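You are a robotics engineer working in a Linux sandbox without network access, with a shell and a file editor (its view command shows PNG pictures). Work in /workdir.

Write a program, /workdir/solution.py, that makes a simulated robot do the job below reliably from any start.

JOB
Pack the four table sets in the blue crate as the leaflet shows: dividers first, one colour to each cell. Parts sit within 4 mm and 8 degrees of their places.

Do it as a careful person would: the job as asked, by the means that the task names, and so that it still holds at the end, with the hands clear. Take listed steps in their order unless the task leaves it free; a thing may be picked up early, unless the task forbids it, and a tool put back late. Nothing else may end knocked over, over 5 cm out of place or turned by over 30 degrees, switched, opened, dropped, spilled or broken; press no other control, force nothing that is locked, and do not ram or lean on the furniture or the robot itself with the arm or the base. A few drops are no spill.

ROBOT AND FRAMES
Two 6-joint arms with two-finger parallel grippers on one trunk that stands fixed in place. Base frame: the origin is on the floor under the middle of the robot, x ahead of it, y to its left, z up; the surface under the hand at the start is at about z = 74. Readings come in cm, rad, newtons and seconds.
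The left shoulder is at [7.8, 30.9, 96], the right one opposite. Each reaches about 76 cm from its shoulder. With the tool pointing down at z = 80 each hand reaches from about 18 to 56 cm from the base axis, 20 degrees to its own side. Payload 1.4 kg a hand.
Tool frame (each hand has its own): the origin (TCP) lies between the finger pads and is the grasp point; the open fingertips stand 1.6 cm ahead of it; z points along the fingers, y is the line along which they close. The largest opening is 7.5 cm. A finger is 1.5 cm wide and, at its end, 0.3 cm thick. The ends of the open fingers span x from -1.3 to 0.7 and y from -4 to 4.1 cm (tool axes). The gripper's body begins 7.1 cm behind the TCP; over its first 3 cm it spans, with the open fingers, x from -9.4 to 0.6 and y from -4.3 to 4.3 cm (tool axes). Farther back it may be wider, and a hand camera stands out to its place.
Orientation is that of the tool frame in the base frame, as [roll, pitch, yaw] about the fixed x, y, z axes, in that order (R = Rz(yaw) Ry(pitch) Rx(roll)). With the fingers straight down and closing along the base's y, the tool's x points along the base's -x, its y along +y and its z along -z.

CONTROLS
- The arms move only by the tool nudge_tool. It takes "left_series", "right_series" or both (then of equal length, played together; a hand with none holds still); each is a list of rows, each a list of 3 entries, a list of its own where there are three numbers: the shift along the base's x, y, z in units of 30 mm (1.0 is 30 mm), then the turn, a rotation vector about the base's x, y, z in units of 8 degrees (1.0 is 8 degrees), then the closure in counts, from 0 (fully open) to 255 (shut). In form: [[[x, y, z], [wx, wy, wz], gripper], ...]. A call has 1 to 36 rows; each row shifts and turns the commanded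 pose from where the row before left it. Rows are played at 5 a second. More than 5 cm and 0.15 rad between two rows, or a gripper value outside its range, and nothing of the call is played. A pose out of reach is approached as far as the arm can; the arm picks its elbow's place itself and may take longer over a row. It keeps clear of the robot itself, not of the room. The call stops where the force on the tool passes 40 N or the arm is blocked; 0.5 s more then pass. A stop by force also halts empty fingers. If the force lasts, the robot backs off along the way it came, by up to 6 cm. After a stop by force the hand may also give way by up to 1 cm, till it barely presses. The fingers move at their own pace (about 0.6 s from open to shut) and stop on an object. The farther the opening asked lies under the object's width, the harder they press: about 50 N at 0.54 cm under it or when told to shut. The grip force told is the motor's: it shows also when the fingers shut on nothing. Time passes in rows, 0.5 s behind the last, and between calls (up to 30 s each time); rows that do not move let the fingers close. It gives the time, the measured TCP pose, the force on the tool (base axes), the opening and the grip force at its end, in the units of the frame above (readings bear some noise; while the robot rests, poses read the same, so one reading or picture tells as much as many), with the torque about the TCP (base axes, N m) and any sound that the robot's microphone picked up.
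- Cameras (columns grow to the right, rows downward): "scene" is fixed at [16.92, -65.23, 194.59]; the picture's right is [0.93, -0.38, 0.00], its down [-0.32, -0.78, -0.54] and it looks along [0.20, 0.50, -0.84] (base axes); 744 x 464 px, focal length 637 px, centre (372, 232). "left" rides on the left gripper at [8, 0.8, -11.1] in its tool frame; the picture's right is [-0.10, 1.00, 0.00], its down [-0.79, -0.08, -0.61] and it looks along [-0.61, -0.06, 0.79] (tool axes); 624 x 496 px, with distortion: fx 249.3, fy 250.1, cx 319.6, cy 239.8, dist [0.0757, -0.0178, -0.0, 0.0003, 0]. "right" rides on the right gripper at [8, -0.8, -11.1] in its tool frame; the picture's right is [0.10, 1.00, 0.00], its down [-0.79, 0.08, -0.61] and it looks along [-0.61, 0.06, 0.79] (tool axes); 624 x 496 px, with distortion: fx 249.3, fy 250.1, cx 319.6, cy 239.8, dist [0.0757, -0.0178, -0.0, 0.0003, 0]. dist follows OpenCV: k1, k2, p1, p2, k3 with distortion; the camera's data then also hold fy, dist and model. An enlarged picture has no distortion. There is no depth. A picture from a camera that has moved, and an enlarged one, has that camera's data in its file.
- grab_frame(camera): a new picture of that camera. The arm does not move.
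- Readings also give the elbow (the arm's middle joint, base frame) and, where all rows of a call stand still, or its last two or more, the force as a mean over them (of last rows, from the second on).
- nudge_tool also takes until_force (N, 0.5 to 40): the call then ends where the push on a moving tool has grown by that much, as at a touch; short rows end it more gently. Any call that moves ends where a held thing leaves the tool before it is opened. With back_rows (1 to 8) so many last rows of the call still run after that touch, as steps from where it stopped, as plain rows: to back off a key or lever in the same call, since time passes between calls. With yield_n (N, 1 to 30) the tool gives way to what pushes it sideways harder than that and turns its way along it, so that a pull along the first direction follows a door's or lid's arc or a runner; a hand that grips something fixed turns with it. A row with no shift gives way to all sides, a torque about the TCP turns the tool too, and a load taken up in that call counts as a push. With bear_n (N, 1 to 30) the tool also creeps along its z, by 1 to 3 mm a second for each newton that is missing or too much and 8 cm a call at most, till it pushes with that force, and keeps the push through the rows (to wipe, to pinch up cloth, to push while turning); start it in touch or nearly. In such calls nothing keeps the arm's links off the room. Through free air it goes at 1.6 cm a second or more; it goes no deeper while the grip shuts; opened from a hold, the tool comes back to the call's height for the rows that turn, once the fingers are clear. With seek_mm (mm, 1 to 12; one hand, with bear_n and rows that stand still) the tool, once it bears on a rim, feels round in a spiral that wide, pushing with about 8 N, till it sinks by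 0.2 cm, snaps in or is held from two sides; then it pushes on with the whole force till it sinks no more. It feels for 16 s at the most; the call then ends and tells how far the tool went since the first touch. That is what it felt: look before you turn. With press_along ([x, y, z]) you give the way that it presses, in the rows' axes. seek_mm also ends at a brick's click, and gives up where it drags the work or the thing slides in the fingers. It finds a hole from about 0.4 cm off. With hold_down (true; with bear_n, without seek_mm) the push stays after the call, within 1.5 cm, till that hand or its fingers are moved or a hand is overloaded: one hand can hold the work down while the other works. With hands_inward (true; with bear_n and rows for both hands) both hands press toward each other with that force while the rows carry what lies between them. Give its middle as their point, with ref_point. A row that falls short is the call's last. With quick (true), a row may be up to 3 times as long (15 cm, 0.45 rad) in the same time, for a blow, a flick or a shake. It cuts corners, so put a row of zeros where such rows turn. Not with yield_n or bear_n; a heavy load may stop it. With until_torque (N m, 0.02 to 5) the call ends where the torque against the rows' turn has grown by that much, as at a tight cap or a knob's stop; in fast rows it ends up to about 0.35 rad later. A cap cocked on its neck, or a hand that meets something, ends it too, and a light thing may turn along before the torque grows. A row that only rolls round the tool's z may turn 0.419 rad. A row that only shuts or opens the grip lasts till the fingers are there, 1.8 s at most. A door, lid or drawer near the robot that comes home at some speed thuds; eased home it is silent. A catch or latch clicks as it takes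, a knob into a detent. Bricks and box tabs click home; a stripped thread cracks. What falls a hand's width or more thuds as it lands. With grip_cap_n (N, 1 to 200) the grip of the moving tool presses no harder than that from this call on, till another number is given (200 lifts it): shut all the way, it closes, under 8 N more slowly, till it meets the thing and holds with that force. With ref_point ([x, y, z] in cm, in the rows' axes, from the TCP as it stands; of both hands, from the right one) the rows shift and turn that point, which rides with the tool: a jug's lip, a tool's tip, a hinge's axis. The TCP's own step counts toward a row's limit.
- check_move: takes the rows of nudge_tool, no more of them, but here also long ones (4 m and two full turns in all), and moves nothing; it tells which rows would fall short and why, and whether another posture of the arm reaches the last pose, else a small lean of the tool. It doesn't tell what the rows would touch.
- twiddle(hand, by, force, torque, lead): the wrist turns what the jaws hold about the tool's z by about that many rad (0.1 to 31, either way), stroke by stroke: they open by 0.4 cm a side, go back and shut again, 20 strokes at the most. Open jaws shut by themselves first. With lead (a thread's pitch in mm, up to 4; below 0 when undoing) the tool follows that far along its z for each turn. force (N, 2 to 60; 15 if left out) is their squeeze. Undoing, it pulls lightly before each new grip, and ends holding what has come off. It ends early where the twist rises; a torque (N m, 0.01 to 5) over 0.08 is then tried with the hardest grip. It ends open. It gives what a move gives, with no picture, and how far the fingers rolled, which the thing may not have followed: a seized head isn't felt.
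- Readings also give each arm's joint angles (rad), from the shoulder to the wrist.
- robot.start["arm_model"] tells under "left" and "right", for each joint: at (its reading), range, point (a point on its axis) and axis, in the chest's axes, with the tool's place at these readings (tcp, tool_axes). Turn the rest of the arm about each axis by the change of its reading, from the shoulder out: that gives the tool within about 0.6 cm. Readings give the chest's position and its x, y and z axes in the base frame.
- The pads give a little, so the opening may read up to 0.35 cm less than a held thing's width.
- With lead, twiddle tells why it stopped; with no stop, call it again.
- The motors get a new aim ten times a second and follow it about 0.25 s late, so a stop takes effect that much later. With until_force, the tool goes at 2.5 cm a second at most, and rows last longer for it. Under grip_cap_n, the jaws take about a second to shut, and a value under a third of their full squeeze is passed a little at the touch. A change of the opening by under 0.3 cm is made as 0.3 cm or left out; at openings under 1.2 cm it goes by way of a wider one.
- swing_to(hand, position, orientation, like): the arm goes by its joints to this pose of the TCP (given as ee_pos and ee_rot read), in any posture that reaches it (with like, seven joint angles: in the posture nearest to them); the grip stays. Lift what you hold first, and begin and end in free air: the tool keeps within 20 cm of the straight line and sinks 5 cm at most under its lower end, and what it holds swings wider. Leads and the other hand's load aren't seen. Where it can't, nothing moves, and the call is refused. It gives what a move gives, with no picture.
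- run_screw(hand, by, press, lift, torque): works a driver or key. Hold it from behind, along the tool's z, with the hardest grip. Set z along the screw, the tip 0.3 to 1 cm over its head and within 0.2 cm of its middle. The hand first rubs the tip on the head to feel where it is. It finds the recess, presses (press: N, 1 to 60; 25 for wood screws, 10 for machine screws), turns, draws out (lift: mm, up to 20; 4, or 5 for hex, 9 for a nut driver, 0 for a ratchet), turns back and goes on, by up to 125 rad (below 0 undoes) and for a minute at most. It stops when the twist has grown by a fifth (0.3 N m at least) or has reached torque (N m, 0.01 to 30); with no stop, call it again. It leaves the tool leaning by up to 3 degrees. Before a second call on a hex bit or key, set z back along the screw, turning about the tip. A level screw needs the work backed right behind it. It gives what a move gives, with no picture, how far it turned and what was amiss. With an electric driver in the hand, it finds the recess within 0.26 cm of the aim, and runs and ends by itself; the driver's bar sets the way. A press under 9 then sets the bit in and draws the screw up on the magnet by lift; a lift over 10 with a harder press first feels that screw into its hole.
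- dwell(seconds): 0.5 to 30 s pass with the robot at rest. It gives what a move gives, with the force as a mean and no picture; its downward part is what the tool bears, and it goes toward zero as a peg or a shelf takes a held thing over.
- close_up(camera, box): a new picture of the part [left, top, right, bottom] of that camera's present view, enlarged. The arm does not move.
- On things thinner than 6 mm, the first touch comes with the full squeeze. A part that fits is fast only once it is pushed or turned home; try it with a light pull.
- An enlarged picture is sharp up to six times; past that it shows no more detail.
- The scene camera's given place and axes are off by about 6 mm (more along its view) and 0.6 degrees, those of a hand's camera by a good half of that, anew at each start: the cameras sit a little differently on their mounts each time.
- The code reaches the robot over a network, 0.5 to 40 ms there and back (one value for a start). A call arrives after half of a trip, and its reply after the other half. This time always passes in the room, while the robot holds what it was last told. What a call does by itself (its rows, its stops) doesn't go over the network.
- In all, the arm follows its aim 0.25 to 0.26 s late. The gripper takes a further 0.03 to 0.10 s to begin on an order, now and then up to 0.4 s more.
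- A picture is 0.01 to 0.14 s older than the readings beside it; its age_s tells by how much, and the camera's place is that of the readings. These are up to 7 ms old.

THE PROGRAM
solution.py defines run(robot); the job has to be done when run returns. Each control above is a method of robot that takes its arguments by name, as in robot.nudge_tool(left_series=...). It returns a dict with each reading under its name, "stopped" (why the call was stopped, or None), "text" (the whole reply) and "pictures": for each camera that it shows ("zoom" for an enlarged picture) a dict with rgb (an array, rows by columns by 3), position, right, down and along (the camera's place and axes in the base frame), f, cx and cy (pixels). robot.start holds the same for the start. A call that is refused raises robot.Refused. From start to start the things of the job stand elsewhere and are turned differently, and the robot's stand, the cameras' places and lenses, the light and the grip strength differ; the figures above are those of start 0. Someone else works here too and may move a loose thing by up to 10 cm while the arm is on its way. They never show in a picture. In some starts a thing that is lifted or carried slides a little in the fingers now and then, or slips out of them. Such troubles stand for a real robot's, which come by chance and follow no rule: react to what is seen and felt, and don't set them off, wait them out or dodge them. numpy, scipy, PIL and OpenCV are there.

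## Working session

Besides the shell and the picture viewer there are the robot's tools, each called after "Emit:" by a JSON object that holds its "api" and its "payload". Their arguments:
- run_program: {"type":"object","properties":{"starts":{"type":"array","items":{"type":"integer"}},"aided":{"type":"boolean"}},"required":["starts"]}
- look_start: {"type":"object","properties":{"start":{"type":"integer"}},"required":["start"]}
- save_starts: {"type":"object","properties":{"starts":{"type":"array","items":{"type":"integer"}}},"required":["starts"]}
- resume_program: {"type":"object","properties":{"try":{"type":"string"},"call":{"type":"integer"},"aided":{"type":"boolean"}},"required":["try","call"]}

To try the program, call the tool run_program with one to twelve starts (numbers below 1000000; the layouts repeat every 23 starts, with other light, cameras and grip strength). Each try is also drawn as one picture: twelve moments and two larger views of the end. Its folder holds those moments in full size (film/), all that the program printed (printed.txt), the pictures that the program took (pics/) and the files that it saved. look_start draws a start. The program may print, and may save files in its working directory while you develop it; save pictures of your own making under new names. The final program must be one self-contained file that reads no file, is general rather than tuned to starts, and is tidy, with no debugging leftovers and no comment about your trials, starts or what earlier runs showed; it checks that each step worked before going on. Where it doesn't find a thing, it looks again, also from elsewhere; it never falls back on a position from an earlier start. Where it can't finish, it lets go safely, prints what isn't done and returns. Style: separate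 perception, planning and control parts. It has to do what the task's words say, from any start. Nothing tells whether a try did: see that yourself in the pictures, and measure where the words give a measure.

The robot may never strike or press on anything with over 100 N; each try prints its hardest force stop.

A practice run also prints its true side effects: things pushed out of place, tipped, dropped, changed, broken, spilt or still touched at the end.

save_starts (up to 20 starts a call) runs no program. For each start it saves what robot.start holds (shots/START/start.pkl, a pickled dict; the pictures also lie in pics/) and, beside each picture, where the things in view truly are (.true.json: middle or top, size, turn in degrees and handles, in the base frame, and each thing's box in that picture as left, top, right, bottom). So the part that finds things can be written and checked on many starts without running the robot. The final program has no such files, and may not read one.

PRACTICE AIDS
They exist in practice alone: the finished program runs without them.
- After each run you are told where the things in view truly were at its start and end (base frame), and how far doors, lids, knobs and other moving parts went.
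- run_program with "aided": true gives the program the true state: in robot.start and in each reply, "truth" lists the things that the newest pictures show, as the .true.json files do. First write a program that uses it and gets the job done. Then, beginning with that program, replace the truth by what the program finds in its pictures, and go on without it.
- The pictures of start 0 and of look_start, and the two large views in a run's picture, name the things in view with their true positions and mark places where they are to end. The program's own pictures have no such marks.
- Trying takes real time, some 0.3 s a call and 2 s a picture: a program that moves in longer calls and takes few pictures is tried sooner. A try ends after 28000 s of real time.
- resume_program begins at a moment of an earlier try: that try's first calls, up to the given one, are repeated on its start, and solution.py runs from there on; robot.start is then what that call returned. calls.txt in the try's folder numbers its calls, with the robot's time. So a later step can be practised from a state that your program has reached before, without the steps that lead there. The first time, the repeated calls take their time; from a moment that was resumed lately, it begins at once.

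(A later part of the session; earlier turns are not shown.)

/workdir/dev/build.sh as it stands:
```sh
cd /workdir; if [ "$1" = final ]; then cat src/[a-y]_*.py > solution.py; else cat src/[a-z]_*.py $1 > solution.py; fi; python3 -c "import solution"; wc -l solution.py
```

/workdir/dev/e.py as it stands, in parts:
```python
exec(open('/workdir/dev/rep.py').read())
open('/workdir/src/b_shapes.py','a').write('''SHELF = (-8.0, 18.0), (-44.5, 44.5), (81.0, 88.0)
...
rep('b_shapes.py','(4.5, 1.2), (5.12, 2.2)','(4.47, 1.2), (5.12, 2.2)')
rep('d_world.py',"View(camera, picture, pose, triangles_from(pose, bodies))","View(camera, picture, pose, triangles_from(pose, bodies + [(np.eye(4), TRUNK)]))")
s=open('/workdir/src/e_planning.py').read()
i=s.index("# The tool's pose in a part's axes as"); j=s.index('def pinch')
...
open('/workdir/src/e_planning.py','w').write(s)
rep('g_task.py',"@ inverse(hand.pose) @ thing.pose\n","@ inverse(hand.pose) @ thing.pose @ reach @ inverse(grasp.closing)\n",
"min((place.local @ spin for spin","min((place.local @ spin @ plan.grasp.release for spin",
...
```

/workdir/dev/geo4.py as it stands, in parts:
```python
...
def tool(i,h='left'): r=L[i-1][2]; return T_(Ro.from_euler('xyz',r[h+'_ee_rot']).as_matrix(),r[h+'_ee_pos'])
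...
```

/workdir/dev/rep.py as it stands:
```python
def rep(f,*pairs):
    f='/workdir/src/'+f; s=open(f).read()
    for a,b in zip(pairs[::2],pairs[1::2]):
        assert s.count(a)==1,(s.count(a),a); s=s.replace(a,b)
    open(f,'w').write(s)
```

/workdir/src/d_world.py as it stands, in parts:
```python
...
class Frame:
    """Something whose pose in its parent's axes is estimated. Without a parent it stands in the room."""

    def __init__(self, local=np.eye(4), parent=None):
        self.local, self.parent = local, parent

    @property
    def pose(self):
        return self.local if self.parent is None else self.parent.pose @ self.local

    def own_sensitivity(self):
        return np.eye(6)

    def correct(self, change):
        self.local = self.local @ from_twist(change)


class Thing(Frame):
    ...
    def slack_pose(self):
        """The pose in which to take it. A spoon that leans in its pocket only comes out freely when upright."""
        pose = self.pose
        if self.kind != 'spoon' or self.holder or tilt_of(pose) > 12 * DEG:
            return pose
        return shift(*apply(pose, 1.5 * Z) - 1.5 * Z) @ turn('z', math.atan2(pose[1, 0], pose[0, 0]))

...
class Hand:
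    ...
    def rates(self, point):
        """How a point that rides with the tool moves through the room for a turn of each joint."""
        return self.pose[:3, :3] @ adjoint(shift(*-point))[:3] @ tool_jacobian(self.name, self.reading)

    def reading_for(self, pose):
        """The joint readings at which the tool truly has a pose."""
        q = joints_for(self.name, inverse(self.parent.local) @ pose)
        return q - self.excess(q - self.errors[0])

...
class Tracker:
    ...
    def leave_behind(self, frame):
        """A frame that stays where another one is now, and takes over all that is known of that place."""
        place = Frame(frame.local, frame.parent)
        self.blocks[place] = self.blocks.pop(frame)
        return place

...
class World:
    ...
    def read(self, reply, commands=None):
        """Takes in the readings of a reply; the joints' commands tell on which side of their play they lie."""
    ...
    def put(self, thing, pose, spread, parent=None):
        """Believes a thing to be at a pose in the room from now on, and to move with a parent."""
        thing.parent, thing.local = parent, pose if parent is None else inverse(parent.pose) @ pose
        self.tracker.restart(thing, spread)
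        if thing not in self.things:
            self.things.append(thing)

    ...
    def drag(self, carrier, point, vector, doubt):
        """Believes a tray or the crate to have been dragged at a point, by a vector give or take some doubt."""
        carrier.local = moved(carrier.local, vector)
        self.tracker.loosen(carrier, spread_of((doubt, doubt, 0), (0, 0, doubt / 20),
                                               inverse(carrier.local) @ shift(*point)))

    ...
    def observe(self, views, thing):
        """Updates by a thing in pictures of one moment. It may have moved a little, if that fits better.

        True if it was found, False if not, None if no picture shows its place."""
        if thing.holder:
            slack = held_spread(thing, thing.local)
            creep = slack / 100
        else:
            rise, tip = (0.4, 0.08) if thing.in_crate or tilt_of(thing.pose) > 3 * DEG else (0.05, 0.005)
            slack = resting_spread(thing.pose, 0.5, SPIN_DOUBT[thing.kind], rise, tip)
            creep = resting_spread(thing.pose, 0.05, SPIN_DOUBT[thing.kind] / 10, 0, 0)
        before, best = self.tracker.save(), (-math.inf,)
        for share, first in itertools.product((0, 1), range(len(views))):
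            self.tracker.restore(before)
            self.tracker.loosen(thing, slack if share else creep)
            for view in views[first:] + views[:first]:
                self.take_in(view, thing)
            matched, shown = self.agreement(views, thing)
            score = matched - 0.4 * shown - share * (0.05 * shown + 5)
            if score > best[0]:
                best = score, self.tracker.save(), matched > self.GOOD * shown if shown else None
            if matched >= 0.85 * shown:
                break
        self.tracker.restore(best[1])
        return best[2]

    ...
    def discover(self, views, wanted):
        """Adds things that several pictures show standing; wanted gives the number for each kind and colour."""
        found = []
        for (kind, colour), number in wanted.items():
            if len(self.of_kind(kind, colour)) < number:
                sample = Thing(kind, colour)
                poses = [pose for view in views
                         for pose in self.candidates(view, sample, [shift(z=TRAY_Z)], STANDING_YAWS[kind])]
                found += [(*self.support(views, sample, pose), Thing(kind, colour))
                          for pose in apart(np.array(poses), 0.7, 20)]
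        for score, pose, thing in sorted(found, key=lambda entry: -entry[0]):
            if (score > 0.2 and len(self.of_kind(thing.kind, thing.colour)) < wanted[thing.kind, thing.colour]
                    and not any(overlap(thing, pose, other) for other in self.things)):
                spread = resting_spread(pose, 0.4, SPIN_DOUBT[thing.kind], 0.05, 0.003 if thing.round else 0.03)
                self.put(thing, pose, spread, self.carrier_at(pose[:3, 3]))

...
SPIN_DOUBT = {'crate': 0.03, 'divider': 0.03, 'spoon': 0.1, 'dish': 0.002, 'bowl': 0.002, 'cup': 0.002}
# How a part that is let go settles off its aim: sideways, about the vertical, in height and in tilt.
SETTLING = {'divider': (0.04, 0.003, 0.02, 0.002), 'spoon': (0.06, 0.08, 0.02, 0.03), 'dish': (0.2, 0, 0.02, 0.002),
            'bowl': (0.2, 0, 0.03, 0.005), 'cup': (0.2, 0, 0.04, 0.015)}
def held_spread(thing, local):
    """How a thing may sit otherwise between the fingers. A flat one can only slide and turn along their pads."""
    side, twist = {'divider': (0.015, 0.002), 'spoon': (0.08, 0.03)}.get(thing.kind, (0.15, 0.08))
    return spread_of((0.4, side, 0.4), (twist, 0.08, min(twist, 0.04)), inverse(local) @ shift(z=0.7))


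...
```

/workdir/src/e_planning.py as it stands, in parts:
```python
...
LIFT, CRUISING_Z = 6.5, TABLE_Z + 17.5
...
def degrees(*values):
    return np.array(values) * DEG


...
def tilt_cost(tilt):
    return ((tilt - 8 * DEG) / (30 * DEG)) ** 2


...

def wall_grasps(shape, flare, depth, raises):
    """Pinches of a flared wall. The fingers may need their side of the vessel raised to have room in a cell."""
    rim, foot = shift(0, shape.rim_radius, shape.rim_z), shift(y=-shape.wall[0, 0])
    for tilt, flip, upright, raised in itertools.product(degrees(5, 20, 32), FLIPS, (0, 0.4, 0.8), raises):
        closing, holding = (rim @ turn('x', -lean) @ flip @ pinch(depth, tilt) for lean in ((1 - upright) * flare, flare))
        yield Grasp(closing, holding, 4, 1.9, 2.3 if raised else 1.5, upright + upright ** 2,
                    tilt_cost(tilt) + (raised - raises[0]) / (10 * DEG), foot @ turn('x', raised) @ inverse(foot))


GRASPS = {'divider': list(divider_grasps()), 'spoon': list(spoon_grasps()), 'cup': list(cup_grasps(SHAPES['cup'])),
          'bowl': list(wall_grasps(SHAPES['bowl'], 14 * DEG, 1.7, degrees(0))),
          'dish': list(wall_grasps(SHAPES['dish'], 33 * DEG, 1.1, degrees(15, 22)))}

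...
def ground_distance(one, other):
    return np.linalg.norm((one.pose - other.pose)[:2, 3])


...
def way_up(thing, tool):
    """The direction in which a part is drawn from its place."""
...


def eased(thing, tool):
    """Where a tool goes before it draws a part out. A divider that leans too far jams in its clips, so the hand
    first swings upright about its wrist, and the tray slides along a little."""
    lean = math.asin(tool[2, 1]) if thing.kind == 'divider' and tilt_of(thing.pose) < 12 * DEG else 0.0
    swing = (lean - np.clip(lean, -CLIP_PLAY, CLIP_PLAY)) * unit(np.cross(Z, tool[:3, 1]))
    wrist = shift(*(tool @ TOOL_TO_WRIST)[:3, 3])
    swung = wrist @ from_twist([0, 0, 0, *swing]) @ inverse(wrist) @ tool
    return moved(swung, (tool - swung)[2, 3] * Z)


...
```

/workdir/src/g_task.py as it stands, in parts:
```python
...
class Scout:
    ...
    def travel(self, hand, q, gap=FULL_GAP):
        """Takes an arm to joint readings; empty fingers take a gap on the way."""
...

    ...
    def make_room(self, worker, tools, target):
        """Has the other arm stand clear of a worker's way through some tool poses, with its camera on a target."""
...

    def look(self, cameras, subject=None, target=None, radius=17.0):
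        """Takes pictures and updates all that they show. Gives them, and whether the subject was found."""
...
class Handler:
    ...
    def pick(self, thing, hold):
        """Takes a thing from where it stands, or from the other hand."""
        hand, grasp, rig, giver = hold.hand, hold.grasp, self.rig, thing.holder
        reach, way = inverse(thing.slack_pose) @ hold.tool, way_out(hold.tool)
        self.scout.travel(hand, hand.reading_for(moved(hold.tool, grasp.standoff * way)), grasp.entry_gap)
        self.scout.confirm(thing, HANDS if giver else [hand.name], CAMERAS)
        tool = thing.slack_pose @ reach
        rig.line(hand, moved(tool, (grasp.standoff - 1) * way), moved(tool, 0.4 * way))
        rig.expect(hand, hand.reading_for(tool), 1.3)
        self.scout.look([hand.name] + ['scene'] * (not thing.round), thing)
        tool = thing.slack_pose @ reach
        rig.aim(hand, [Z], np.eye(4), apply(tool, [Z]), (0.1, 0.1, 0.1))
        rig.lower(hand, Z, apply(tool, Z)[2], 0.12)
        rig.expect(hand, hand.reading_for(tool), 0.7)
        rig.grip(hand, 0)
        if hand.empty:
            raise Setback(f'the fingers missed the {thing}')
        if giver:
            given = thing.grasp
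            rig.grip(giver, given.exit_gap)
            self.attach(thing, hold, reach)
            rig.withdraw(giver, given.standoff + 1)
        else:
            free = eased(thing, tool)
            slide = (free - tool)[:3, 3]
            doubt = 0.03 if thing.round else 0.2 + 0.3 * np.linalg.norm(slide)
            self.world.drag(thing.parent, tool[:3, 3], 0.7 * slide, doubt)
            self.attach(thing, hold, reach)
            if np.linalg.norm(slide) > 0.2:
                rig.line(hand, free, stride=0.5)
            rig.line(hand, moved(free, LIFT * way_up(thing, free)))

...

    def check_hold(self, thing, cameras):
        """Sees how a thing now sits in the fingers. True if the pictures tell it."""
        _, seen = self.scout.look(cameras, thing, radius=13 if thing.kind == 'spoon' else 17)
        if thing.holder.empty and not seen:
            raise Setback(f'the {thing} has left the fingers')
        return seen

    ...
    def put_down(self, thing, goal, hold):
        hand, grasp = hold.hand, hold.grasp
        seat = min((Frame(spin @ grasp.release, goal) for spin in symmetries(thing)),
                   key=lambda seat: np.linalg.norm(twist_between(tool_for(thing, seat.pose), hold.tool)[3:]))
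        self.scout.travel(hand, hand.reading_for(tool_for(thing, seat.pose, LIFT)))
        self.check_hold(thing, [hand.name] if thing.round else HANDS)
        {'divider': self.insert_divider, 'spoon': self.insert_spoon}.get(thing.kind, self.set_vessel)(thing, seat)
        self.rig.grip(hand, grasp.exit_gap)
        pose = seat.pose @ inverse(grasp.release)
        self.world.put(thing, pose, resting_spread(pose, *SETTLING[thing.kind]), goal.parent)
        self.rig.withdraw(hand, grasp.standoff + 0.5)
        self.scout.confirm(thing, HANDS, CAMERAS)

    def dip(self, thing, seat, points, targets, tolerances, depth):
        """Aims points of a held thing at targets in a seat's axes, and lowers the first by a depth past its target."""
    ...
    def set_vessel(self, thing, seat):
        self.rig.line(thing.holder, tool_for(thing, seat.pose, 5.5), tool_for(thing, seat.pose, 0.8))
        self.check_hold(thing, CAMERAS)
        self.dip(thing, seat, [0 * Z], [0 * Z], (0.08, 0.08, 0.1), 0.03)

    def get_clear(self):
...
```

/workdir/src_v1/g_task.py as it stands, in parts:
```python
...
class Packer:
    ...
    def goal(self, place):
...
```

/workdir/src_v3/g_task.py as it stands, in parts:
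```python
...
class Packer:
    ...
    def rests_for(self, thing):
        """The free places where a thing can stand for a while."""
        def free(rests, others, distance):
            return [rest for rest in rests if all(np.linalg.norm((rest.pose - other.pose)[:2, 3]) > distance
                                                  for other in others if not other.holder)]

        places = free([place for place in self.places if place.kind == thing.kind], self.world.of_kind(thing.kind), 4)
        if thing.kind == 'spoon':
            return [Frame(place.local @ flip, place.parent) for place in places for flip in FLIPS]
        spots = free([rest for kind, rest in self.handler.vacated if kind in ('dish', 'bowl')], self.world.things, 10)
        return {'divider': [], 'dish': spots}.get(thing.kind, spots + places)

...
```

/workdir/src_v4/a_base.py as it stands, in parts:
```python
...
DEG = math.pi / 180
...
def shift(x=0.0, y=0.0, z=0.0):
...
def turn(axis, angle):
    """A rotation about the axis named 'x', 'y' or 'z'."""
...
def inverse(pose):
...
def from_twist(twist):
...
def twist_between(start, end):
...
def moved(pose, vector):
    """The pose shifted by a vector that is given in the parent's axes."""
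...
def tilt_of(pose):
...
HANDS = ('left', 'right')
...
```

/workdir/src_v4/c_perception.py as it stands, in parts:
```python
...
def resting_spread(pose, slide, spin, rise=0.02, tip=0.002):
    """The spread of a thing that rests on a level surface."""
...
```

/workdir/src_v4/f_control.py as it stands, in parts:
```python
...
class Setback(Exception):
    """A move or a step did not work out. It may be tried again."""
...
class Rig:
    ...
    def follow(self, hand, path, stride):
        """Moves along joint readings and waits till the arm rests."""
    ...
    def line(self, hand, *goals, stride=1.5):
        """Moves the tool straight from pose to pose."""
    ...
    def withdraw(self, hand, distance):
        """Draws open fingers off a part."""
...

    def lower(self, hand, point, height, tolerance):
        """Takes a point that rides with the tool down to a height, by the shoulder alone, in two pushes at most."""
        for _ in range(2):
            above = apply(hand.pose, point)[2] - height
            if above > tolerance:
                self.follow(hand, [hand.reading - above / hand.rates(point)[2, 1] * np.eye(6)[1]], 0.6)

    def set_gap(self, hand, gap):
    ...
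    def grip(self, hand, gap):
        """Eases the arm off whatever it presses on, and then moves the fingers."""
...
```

```bash
cd /workdir; python3 - <<'E'
exec(open('/workdir/dev/rep.py').read())
rep('d_world.py',
'''            rise, tip = (0.4, 0.08) if thing.in_crate or tilt_of(thing.pose) > 3 * DEG else (0.05, 0.005)
            slack = resting_spread(thing.pose, 0.5, SPIN_DOUBT[thing.kind], rise, tip)
            creep = resting_spread(thing.pose, 0.05, SPIN_DOUBT[thing.kind] / 10, 0, 0)
''','''            spin, wobble = SPIN_DOUBT[thing.kind], TIP_DOUBT[thing.kind]
            rise, tip = (0.4, 0.08) if thing.in_crate or not thing.upright else (0.05, wobble)
            slack = resting_spread(thing.pose, 0.5, spin, rise, tip)
            creep = resting_spread(thing.pose, 0.05, spin / 10, 0, wobble / 3)
''',
'''0.05, 0.003 if thing.round else 0.03)''','''0.05, TIP_DOUBT[thing.kind])''',
'''# How a part that is let go settles''','''TIP_DOUBT = {'crate': 0.001, 'divider': 0.03, 'spoon': 0.05, 'dish': 0.003, 'bowl': 0.003, 'cup': 0.003}
# How a part that is let go settles''',
'''    @property
    def middle(self):
''','''    @property
    def upright(self):
        return tilt_of(self.pose) < 12 * DEG

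    @property
    def middle(self):
''',
'''        """The pose in which to take it. A spoon that leans in its pocket only comes out freely when upright."""
        pose = self.pose
        if self.kind != 'spoon' or self.holder or tilt_of(pose) > 12 * DEG:
''','''        """The pose in which to take it. A spoon that leans in its pocket only comes out freely when plumb."""
        pose = self.pose
        if self.kind != 'spoon' or self.holder or not self.upright:
''')
rep('e_planning.py',
'''def eased(thing, tool):
    """Where a tool goes before it draws a part out. A divider that leans too far jams in its clips, so the hand
    first swings upright about its wrist, and the tray slides along a little."""
    lean = math.asin(tool[2, 1]) if thing.kind == 'divider' and tilt_of(thing.pose) < 12 * DEG else 0.0
''','''def eased(thing, tool):
    """Where a tool goes before it draws a part out. A divider that leans too far jams in its clips, so the hand
    first swings upright about its wrist, and the tray slides along a little."""
    lean = math.asin(tool[2, 1]) if thing.kind == 'divider' and thing.upright else 0.0
''',
'''def wall_grasps(shape, flare, depth, raises):
    """Pinches of a flared wall. The fingers may need their side of the vessel raised to have room in a cell."""
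''','''def wall_grasps(shape, flare, depth, raises, recoil):
    """Pinches of a flared wall. The fingers may need their side of the vessel raised to have room in a cell.

    As the vessel touches down, the soft wrist gives way by recoil."""
''',
'''                    tilt_cost(tilt) + (raised - raises[0]) / (10 * DEG), foot @ turn('x', raised) @ inverse(foot))
''','''                    tilt_cost(tilt) + (raised - raises[0]) / (10 * DEG),
                    shift(y=-recoil) @ foot @ turn('x', raised) @ inverse(foot))
''',
'''1.7, degrees(0))),''','''1.7, degrees(0), 0.1)),''','''1.1, degrees(15, 22)))}''','''1.1, degrees(15, 22), 0))}''')
rep('f_control.py',
'''    def lower(self, hand, point, height, tolerance):
        """Takes a point that rides with the tool down to a height, by the shoulder alone, in two pushes at most."""
''','''    def hoist(self, hand, point, rise):
        """Raises a point that rides with the tool, by the shoulder alone."""
        self.follow(hand, [hand.reading + rise / hand.rates(point)[2, 1] * np.eye(6)[1]], 0.6)

    def lower(self, hand, point, height, tolerance):
        """Takes a point that rides with the tool down to a height, in two pushes at most."""
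''',
'''                self.follow(hand, [hand.reading - above / hand.rates(point)[2, 1] * np.eye(6)[1]], 0.6)
''','''                self.hoist(hand, point, -above)
''')
s=open('/workdir/src/g_task.py').read()
a=s.index("        else:\n            free = eased(thing, tool)"); b=s.index("    def check_hold")
s=s[:a]+'''        else:
            self.draw_out(thing, hold, held)

    def attach(self, thing, hold, held):
        thing.grasp = hold.grasp
        self.world.put(thing, hold.hand.pose @ held, held_spread(thing, held), hold.hand)

    def draw_out(self, thing, hold, held):
        """Lifts a thing off its place. If the arm sags, it has stuck and its tray hangs on it, so it is put back."""
        hand, carrier, stand = hold.hand, thing.parent, thing.slack_pose
        free = stand @ inverse(held) if thing.kind == 'spoon' else eased(thing, hand.pose)
        slide = (free - hand.pose)[:3, 3] * (thing.kind == 'divider')
        self.world.drag(carrier, free[:3, 3], 0.7 * slide, 0.03 if thing.round else 0.2 + 0.3 * np.linalg.norm(slide))
        if thing.upright and not thing.in_crate:
            self.vacated.append((thing.kind, self.world.tracker.leave_behind(thing)))
        self.attach(thing, hold, held)
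        if np.linalg.norm(free - hand.pose) > 0.15:
            self.rig.line(hand, free, stride=0.5)
        self.rig.line(hand, lifted := moved(free, LIFT * way_up(thing, free)))
        if hand.pose[2, 3] < lifted[2, 3] - 1.2:
            self.rig.line(hand, free, stride=0.7)
            self.let_go(thing, stand, carrier)
            raise Setback(f'the {thing} has stuck')

    def let_go(self, thing, pose, carrier):
        hand = thing.holder
        self.rig.grip(hand, thing.grasp.exit_gap)
        self.world.put(thing, pose, resting_spread(pose, *SETTLING[thing.kind]), carrier)
        self.rig.withdraw(hand, thing.grasp.standoff + 0.5)

'''+s[b:]
open('/workdir/src/g_task.py','w').write(s)
rep('g_task.py',
'''        if giver:
            given = thing.grasp
            rig.grip(giver, given.exit_gap)
            self.attach(thing, hold, reach)
''','''        # The fingers square the thing between them, but leave it as it is along their pads.
        held = from_twist(twist_between(hand.pose, thing.pose @ reach) * (1, 0, 1, 0, 1, 0)) @ inverse(grasp.holding)
        if giver:
            given = thing.grasp
            rig.grip(giver, given.exit_gap)
            self.attach(thing, hold, held)
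''',
'''        self.scout.travel(hand, hand.reading_for(moved(hold.tool, grasp.standoff * way)), grasp.entry_gap)
''','''        if thing.kind == 'spoon':
            self.scout.look(['scene'], thing)
        self.scout.travel(hand, hand.reading_for(moved(hold.tool, grasp.standoff * way)), grasp.entry_gap)
''',
'''        self.check_hold(thing, [hand.name] if thing.round else HANDS)
''','''        self.scout.make_room(hand, [hold.tool], goal.pose[:3, 3] + 4 * Z)
        self.check_hold(thing, [hand.name] if thing.round else HANDS)
''',
'''        self.rig.grip(hand, grasp.exit_gap)
        pose = seat.pose @ inverse(grasp.release)
        self.world.put(thing, pose, resting_spread(pose, *SETTLING[thing.kind]), goal.parent)
        self.rig.withdraw(hand, grasp.standoff + 0.5)
''','''        self.let_go(thing, seat.pose @ inverse(grasp.release), goal.parent)
''',
'''        self.dip(thing, seat, [0 * Z], [0 * Z], (0.08, 0.08, 0.1), 0.03)
''','''        for leeway in (0.15, 0.19, math.inf):
            self.dip(thing, seat, [0 * Z], [0 * Z], (0.08, 0.08, 0.1), 0.03)
            if ground_distance(thing, seat) < leeway:
                return
            self.rig.hoist(thing.holder, thing.local[:3, 3], 0.6)
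''')
E
sh dev/build.sh; sh dev/lg.sh 022_start83 109 117 150; awk '$1>=371&&$1<=392' runs/022_start83/log.txt | sed -E 's/ +/ /g' | cut -c1-140 | tail -12
```

```text
2299 solution.py
109 move l [-5.29 22.26 -4.36] miss [0.2 1.1 -0.7] F [1 -1 2] 7.49
109 PICK rdiv17 right cost 6.5 [62.74 -19.27 74.55] off -5.4 tilt 35 lean -12 elbow 0.72
110 move r [14.16 -35.15 -1.07] miss [-7 -1.8 -8.7] F [-3 0 1] 2.39
111 L r:104/109,48/76 | d [-0.1 -0.8 -0.1 -0 -0 0.2] te [0.6 0.5 -2.6] tilt 0/0 
112 move r [1.72 0.04 -2.74] miss [3.3 1.5 1.7] F [4 0 2] 2.39
114 L r:76/80,94/99 s:53/53,102/117 | d [-0.2 -0.7 -0.6 -0.2 0 -0.1] te [0.2 -1 -2] tilt 0/0 
116 SETBACK the right hand has met something
 379 568.0 PUT gbow1 [-6.47 -6.47 0.9 ] cost 0.0 elbow 1.37
 380 572.8 move r [ 0.34 22.88 1.75] miss [-2.1 1. -4.8] dq [ 1 9 0 -2 -9 3] F [ -6 -10 -2] 0.49
 381 572.8 look True r:111/135,58/59 | d [-1. 2.2 -1.3 0.9 0.3 0.2] true-est [-0.4 0.2 -0. ] tilt 2/2 
 382 575.7 move r [ 0.01 0.27 -5.42] miss [-0.9 0.4 -1.9] dq [ -1 3 0 0 -10 0] F [2 0 3] 0.49
 385 575.7 look True s:107/107,37/37 l:80/99,47/48 r:58/66,57/59 | d [-0.1 0.3 0.3 0.2 -0.2 -0. ] true-est [ 0.4 -0. -0.5] tilt 1/1 
 386 577.4 move r [0.32 0.26 0.1 ] miss [-1.5 -2.4 -1.2] dq [0 1 1 9 2 4] F [-1 -3 2] 0.49
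 387 578.7 move r [0.13 0.23 0.04] miss [-1.2 -0.6 -0.6] dq [ 0 1 -1 6 -5 1] F [-3 -4 2] 0.49
 388 580.0 move r [0.1 0.07 0.03] miss [1.3 2.2 0.4] dq [ 0 0 0 -11 -1 0] F [1 1 2] 0.49
 389 581.5 move r [-0.12 -0.24 -0.04] miss [-0.1 1. -0.5] dq [ 0 0 1 -5 -3 0] F [1 0 1] 0.49
 390 582.9 move r [-0.01 -0.15 -0. ] miss [-2.1 -1.9 -0.7] dq [ 0 0 0 12 -4 1] F [-2 -2 1] 0.49
 391 584.2 move r [0.21 0.2 0.07] miss [-1. -1.4 -0.5] dq [-1 0 1 6 -3 -1] F [ 0 -1 1] 0.49
 392 585.5 move r [0.12 0.14 0.04] miss [-1.3 -0.5 -0.3] dq [ 1 0 0 5 -2 0] F [ 0 -2 1] 0.49
```

```bash
cd /workdir; awk '$1>=110&&$1<=126' runs/022_start83/log.txt | sed -E 's/ +/ /g' | cut -c1-150; grep -n "^ *11[56] " runs/022_start83/calls.txt | cut -c1-200
```

```text
 110 183.3 move r [ 14.16 -35.15 -1.07] miss [-7. -1.8 -8.7] dq [-4 11 5 19 -2 1] F [-3 0 1] 2.39
 111 183.3 look True r:104/109,48/76 | d [-0.1 -0.8 -0.1 -0. -0. 0.2] true-est [ 0.6 0.5 -2.6] tilt 0/0 
 112 186.0 move r [ 1.72 0.04 -2.74] miss [3.3 1.5 1.7] dq [ 2 11 -25 5 -2 -2] F [4 0 2] 2.39
 114 186.0 look True r:76/80,94/99 s:53/53,102/117 | d [-0.2 -0.7 -0.6 -0.2 0. -0.1] true-est [ 0.2 -1. -2. ] tilt 0/0 
 115 187.7 move r [ 0.2 -0.19 -0.01] miss [ 1.6 0.8 -1.1] dq [ 1 0 7 -15 0 1] F [ 5 -1 2] 2.39
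 116 189.0 move r [-0.29 -0.16 -0.15] miss [ -5.2 0.2 -10.6] dq [ 0 6 25 -9 -1 0] F [ 9 -1 0] 2.39
 116 189.0 SETBACK the right hand has met something
 118 193.6 move r [-1.3 -0.06 6.33] miss [ 6.6 -1.7 13.4] dq [ -3 -5 -36 9 0 -1] F [15 -1 0] 2.39
 118 193.6 PICK rdiv17 right cost 7.0 [ 62.89 -19.35 74.48] off -5.4 tilt 35 lean -15 elbow 0.84
 119 195.6 move r [ 0.1 0.04 -2.45] miss [0.9 0.5 2.3] dq [ 1 -2 -4 1 1 2] F [15 -1 0] 2.39
 120 195.6 look True r:101/105,79/136 | d [ 0.2 0.6 0.1 -0. 0. -0.1] true-est [-0.2 -2.5 -1.8] tilt 0/0 
 121 198.7 move r [ 0.48 0.21 -4. ] miss [3.2 1.7 2.6] dq [ 2 3 -12 -4 -3 5] F [-8 0 2] 2.39
 123 198.7 look True r:73/79,103/111 s:53/53,111/119 | d [ 0.1 0. -0.1 0. 0.1 -0.1] true-est [-0.1 -1.1 -1.3] tilt 0/0 
 124 200.3 move r [0.05 0.12 0.07] miss [1.9 0.6 1.5] dq [ 0 0 -3 -6 -3 0] F [-1 0 1] 2.39
 125 201.6 move r [-0.18 -0.08 -0.1 ] miss [-0.2 0.2 0.1] dq [-1 -1 3 -2 -4 0] F [-7 1 1] 2.39
 126 203.9 move r [-0.32 0. -1.14] miss [0.7 0.8 3. ] dq [ 1 -5 -1 1 0 1] F [-1 -1 3] 2.39
115:115 187.7 s nudge_tool
116:116 189.0 s nudge_tool
```

```bash
cd /workdir; sh dev/build.sh; sed -n '/^class Handler/,/def check_hold/p' src/g_task.py
```

```text
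2299 solution.py
class Handler:
    """Takes parts and sets them down."""

    def __init__(self, world, rig, scout):
        self.world, self.rig, self.scout = world, rig, scout
        self.vacated = []

    def pick(self, thing, hold):
        """Takes a thing from where it stands, or from the other hand."""
        hand, grasp, rig, giver = hold.hand, hold.grasp, self.rig, thing.holder
        reach, way = inverse(thing.slack_pose) @ hold.tool, way_out(hold.tool)
        if thing.kind == 'spoon':
            self.scout.look(['scene'], thing)
        self.scout.travel(hand, hand.reading_for(moved(hold.tool, grasp.standoff * way)), grasp.entry_gap)
        self.scout.confirm(thing, HANDS if giver else [hand.name], CAMERAS)
        tool = thing.slack_pose @ reach
        rig.line(hand, moved(tool, (grasp.standoff - 1) * way), moved(tool, 0.4 * way))
        rig.expect(hand, hand.reading_for(tool), 1.3)
        self.scout.look([hand.name] + ['scene'] * (not thing.round), thing)
        tool = thing.slack_pose @ reach
        rig.aim(hand, [Z], np.eye(4), apply(tool, [Z]), (0.1, 0.1, 0.1))
        rig.lower(hand, Z, apply(tool, Z)[2], 0.12)
        rig.expect(hand, hand.reading_for(tool), 0.7)
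        rig.grip(hand, 0)
        if hand.empty:
            raise Setback(f'the fingers missed the {thing}')
        # The fingers square the thing between them, but leave it as it is along their pads.
        held = from_twist(twist_between(hand.pose, thing.pose @ reach) * (1, 0, 1, 0, 1, 0)) @ inverse(grasp.holding)
        if giver:
            given = thing.grasp
            rig.grip(giver, given.exit_gap)
            self.attach(thing, hold, held)
            rig.withdraw(giver, given.standoff + 1)
        else:
            self.draw_out(thing, hold, held)

    def attach(self, thing, hold, held):
        thing.grasp = hold.grasp
        self.world.put(thing, hold.hand.pose @ held, held_spread(thing, held), hold.hand)

    def draw_out(self, thing, hold, held):
        """Lifts a thing off its place. If the arm sags, it has stuck and its tray hangs on it, so it is put back."""
        hand, carrier, stand = hold.hand, thing.parent, thing.slack_pose
        free = stand @ inverse(held) if thing.kind == 'spoon' else eased(thing, hand.pose)
        slide = (free - hand.pose)[:3, 3] * (thing.kind == 'divider')
        self.world.drag(carrier, free[:3, 3], 0.7 * slide, 0.03 if thing.round else 0.2 + 0.3 * np.linalg.norm(slide))
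        if thing.upright and not thing.in_crate:
            self.vacated.append((thing.kind, self.world.tracker.leave_behind(thing)))
        self.attach(thing, hold, held)
        if np.linalg.norm(free - hand.pose) > 0.15:
            self.rig.line(hand, free, stride=0.5)
        self.rig.line(hand, lifted := moved(free, LIFT * way_up(thing, free)))
        if hand.pose[2, 3] < lifted[2, 3] - 1.2:
            self.rig.line(hand, free, stride=0.7)
            self.let_go(thing, stand, carrier)
            raise Setback(f'the {thing} has stuck')

    def let_go(self, thing, pose, carrier):
        hand = thing.holder
        self.rig.grip(hand, thing.grasp.exit_gap)
        self.world.put(thing, pose, resting_spread(pose, *SETTLING[thing.kind]), carrier)
        self.rig.withdraw(hand, thing.grasp.standoff + 0.5)

    def check_hold(self, thing, cameras):
```

```bash
cd /workdir && wc -l src/*.py && cat dev/build.sh && ls runs | tail -5
```

```text
   173 src/a_base.py
   196 src/b_shapes.py
   332 src/c_perception.py
   458 src/d_world.py
   441 src/e_planning.py
   182 src/f_control.py
   403 src/g_task.py
   114 src/z_dev.py
  2299 total
cd /workdir; if [ "$1" = final ]; then cat src/[a-y]_*.py > solution.py; else cat src/[a-z]_*.py $1 > solution.py; fi; python3 -c "import solution"; wc -l solution.py
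021_start54
022_start56
022_start66
022_start73
022_start83
```

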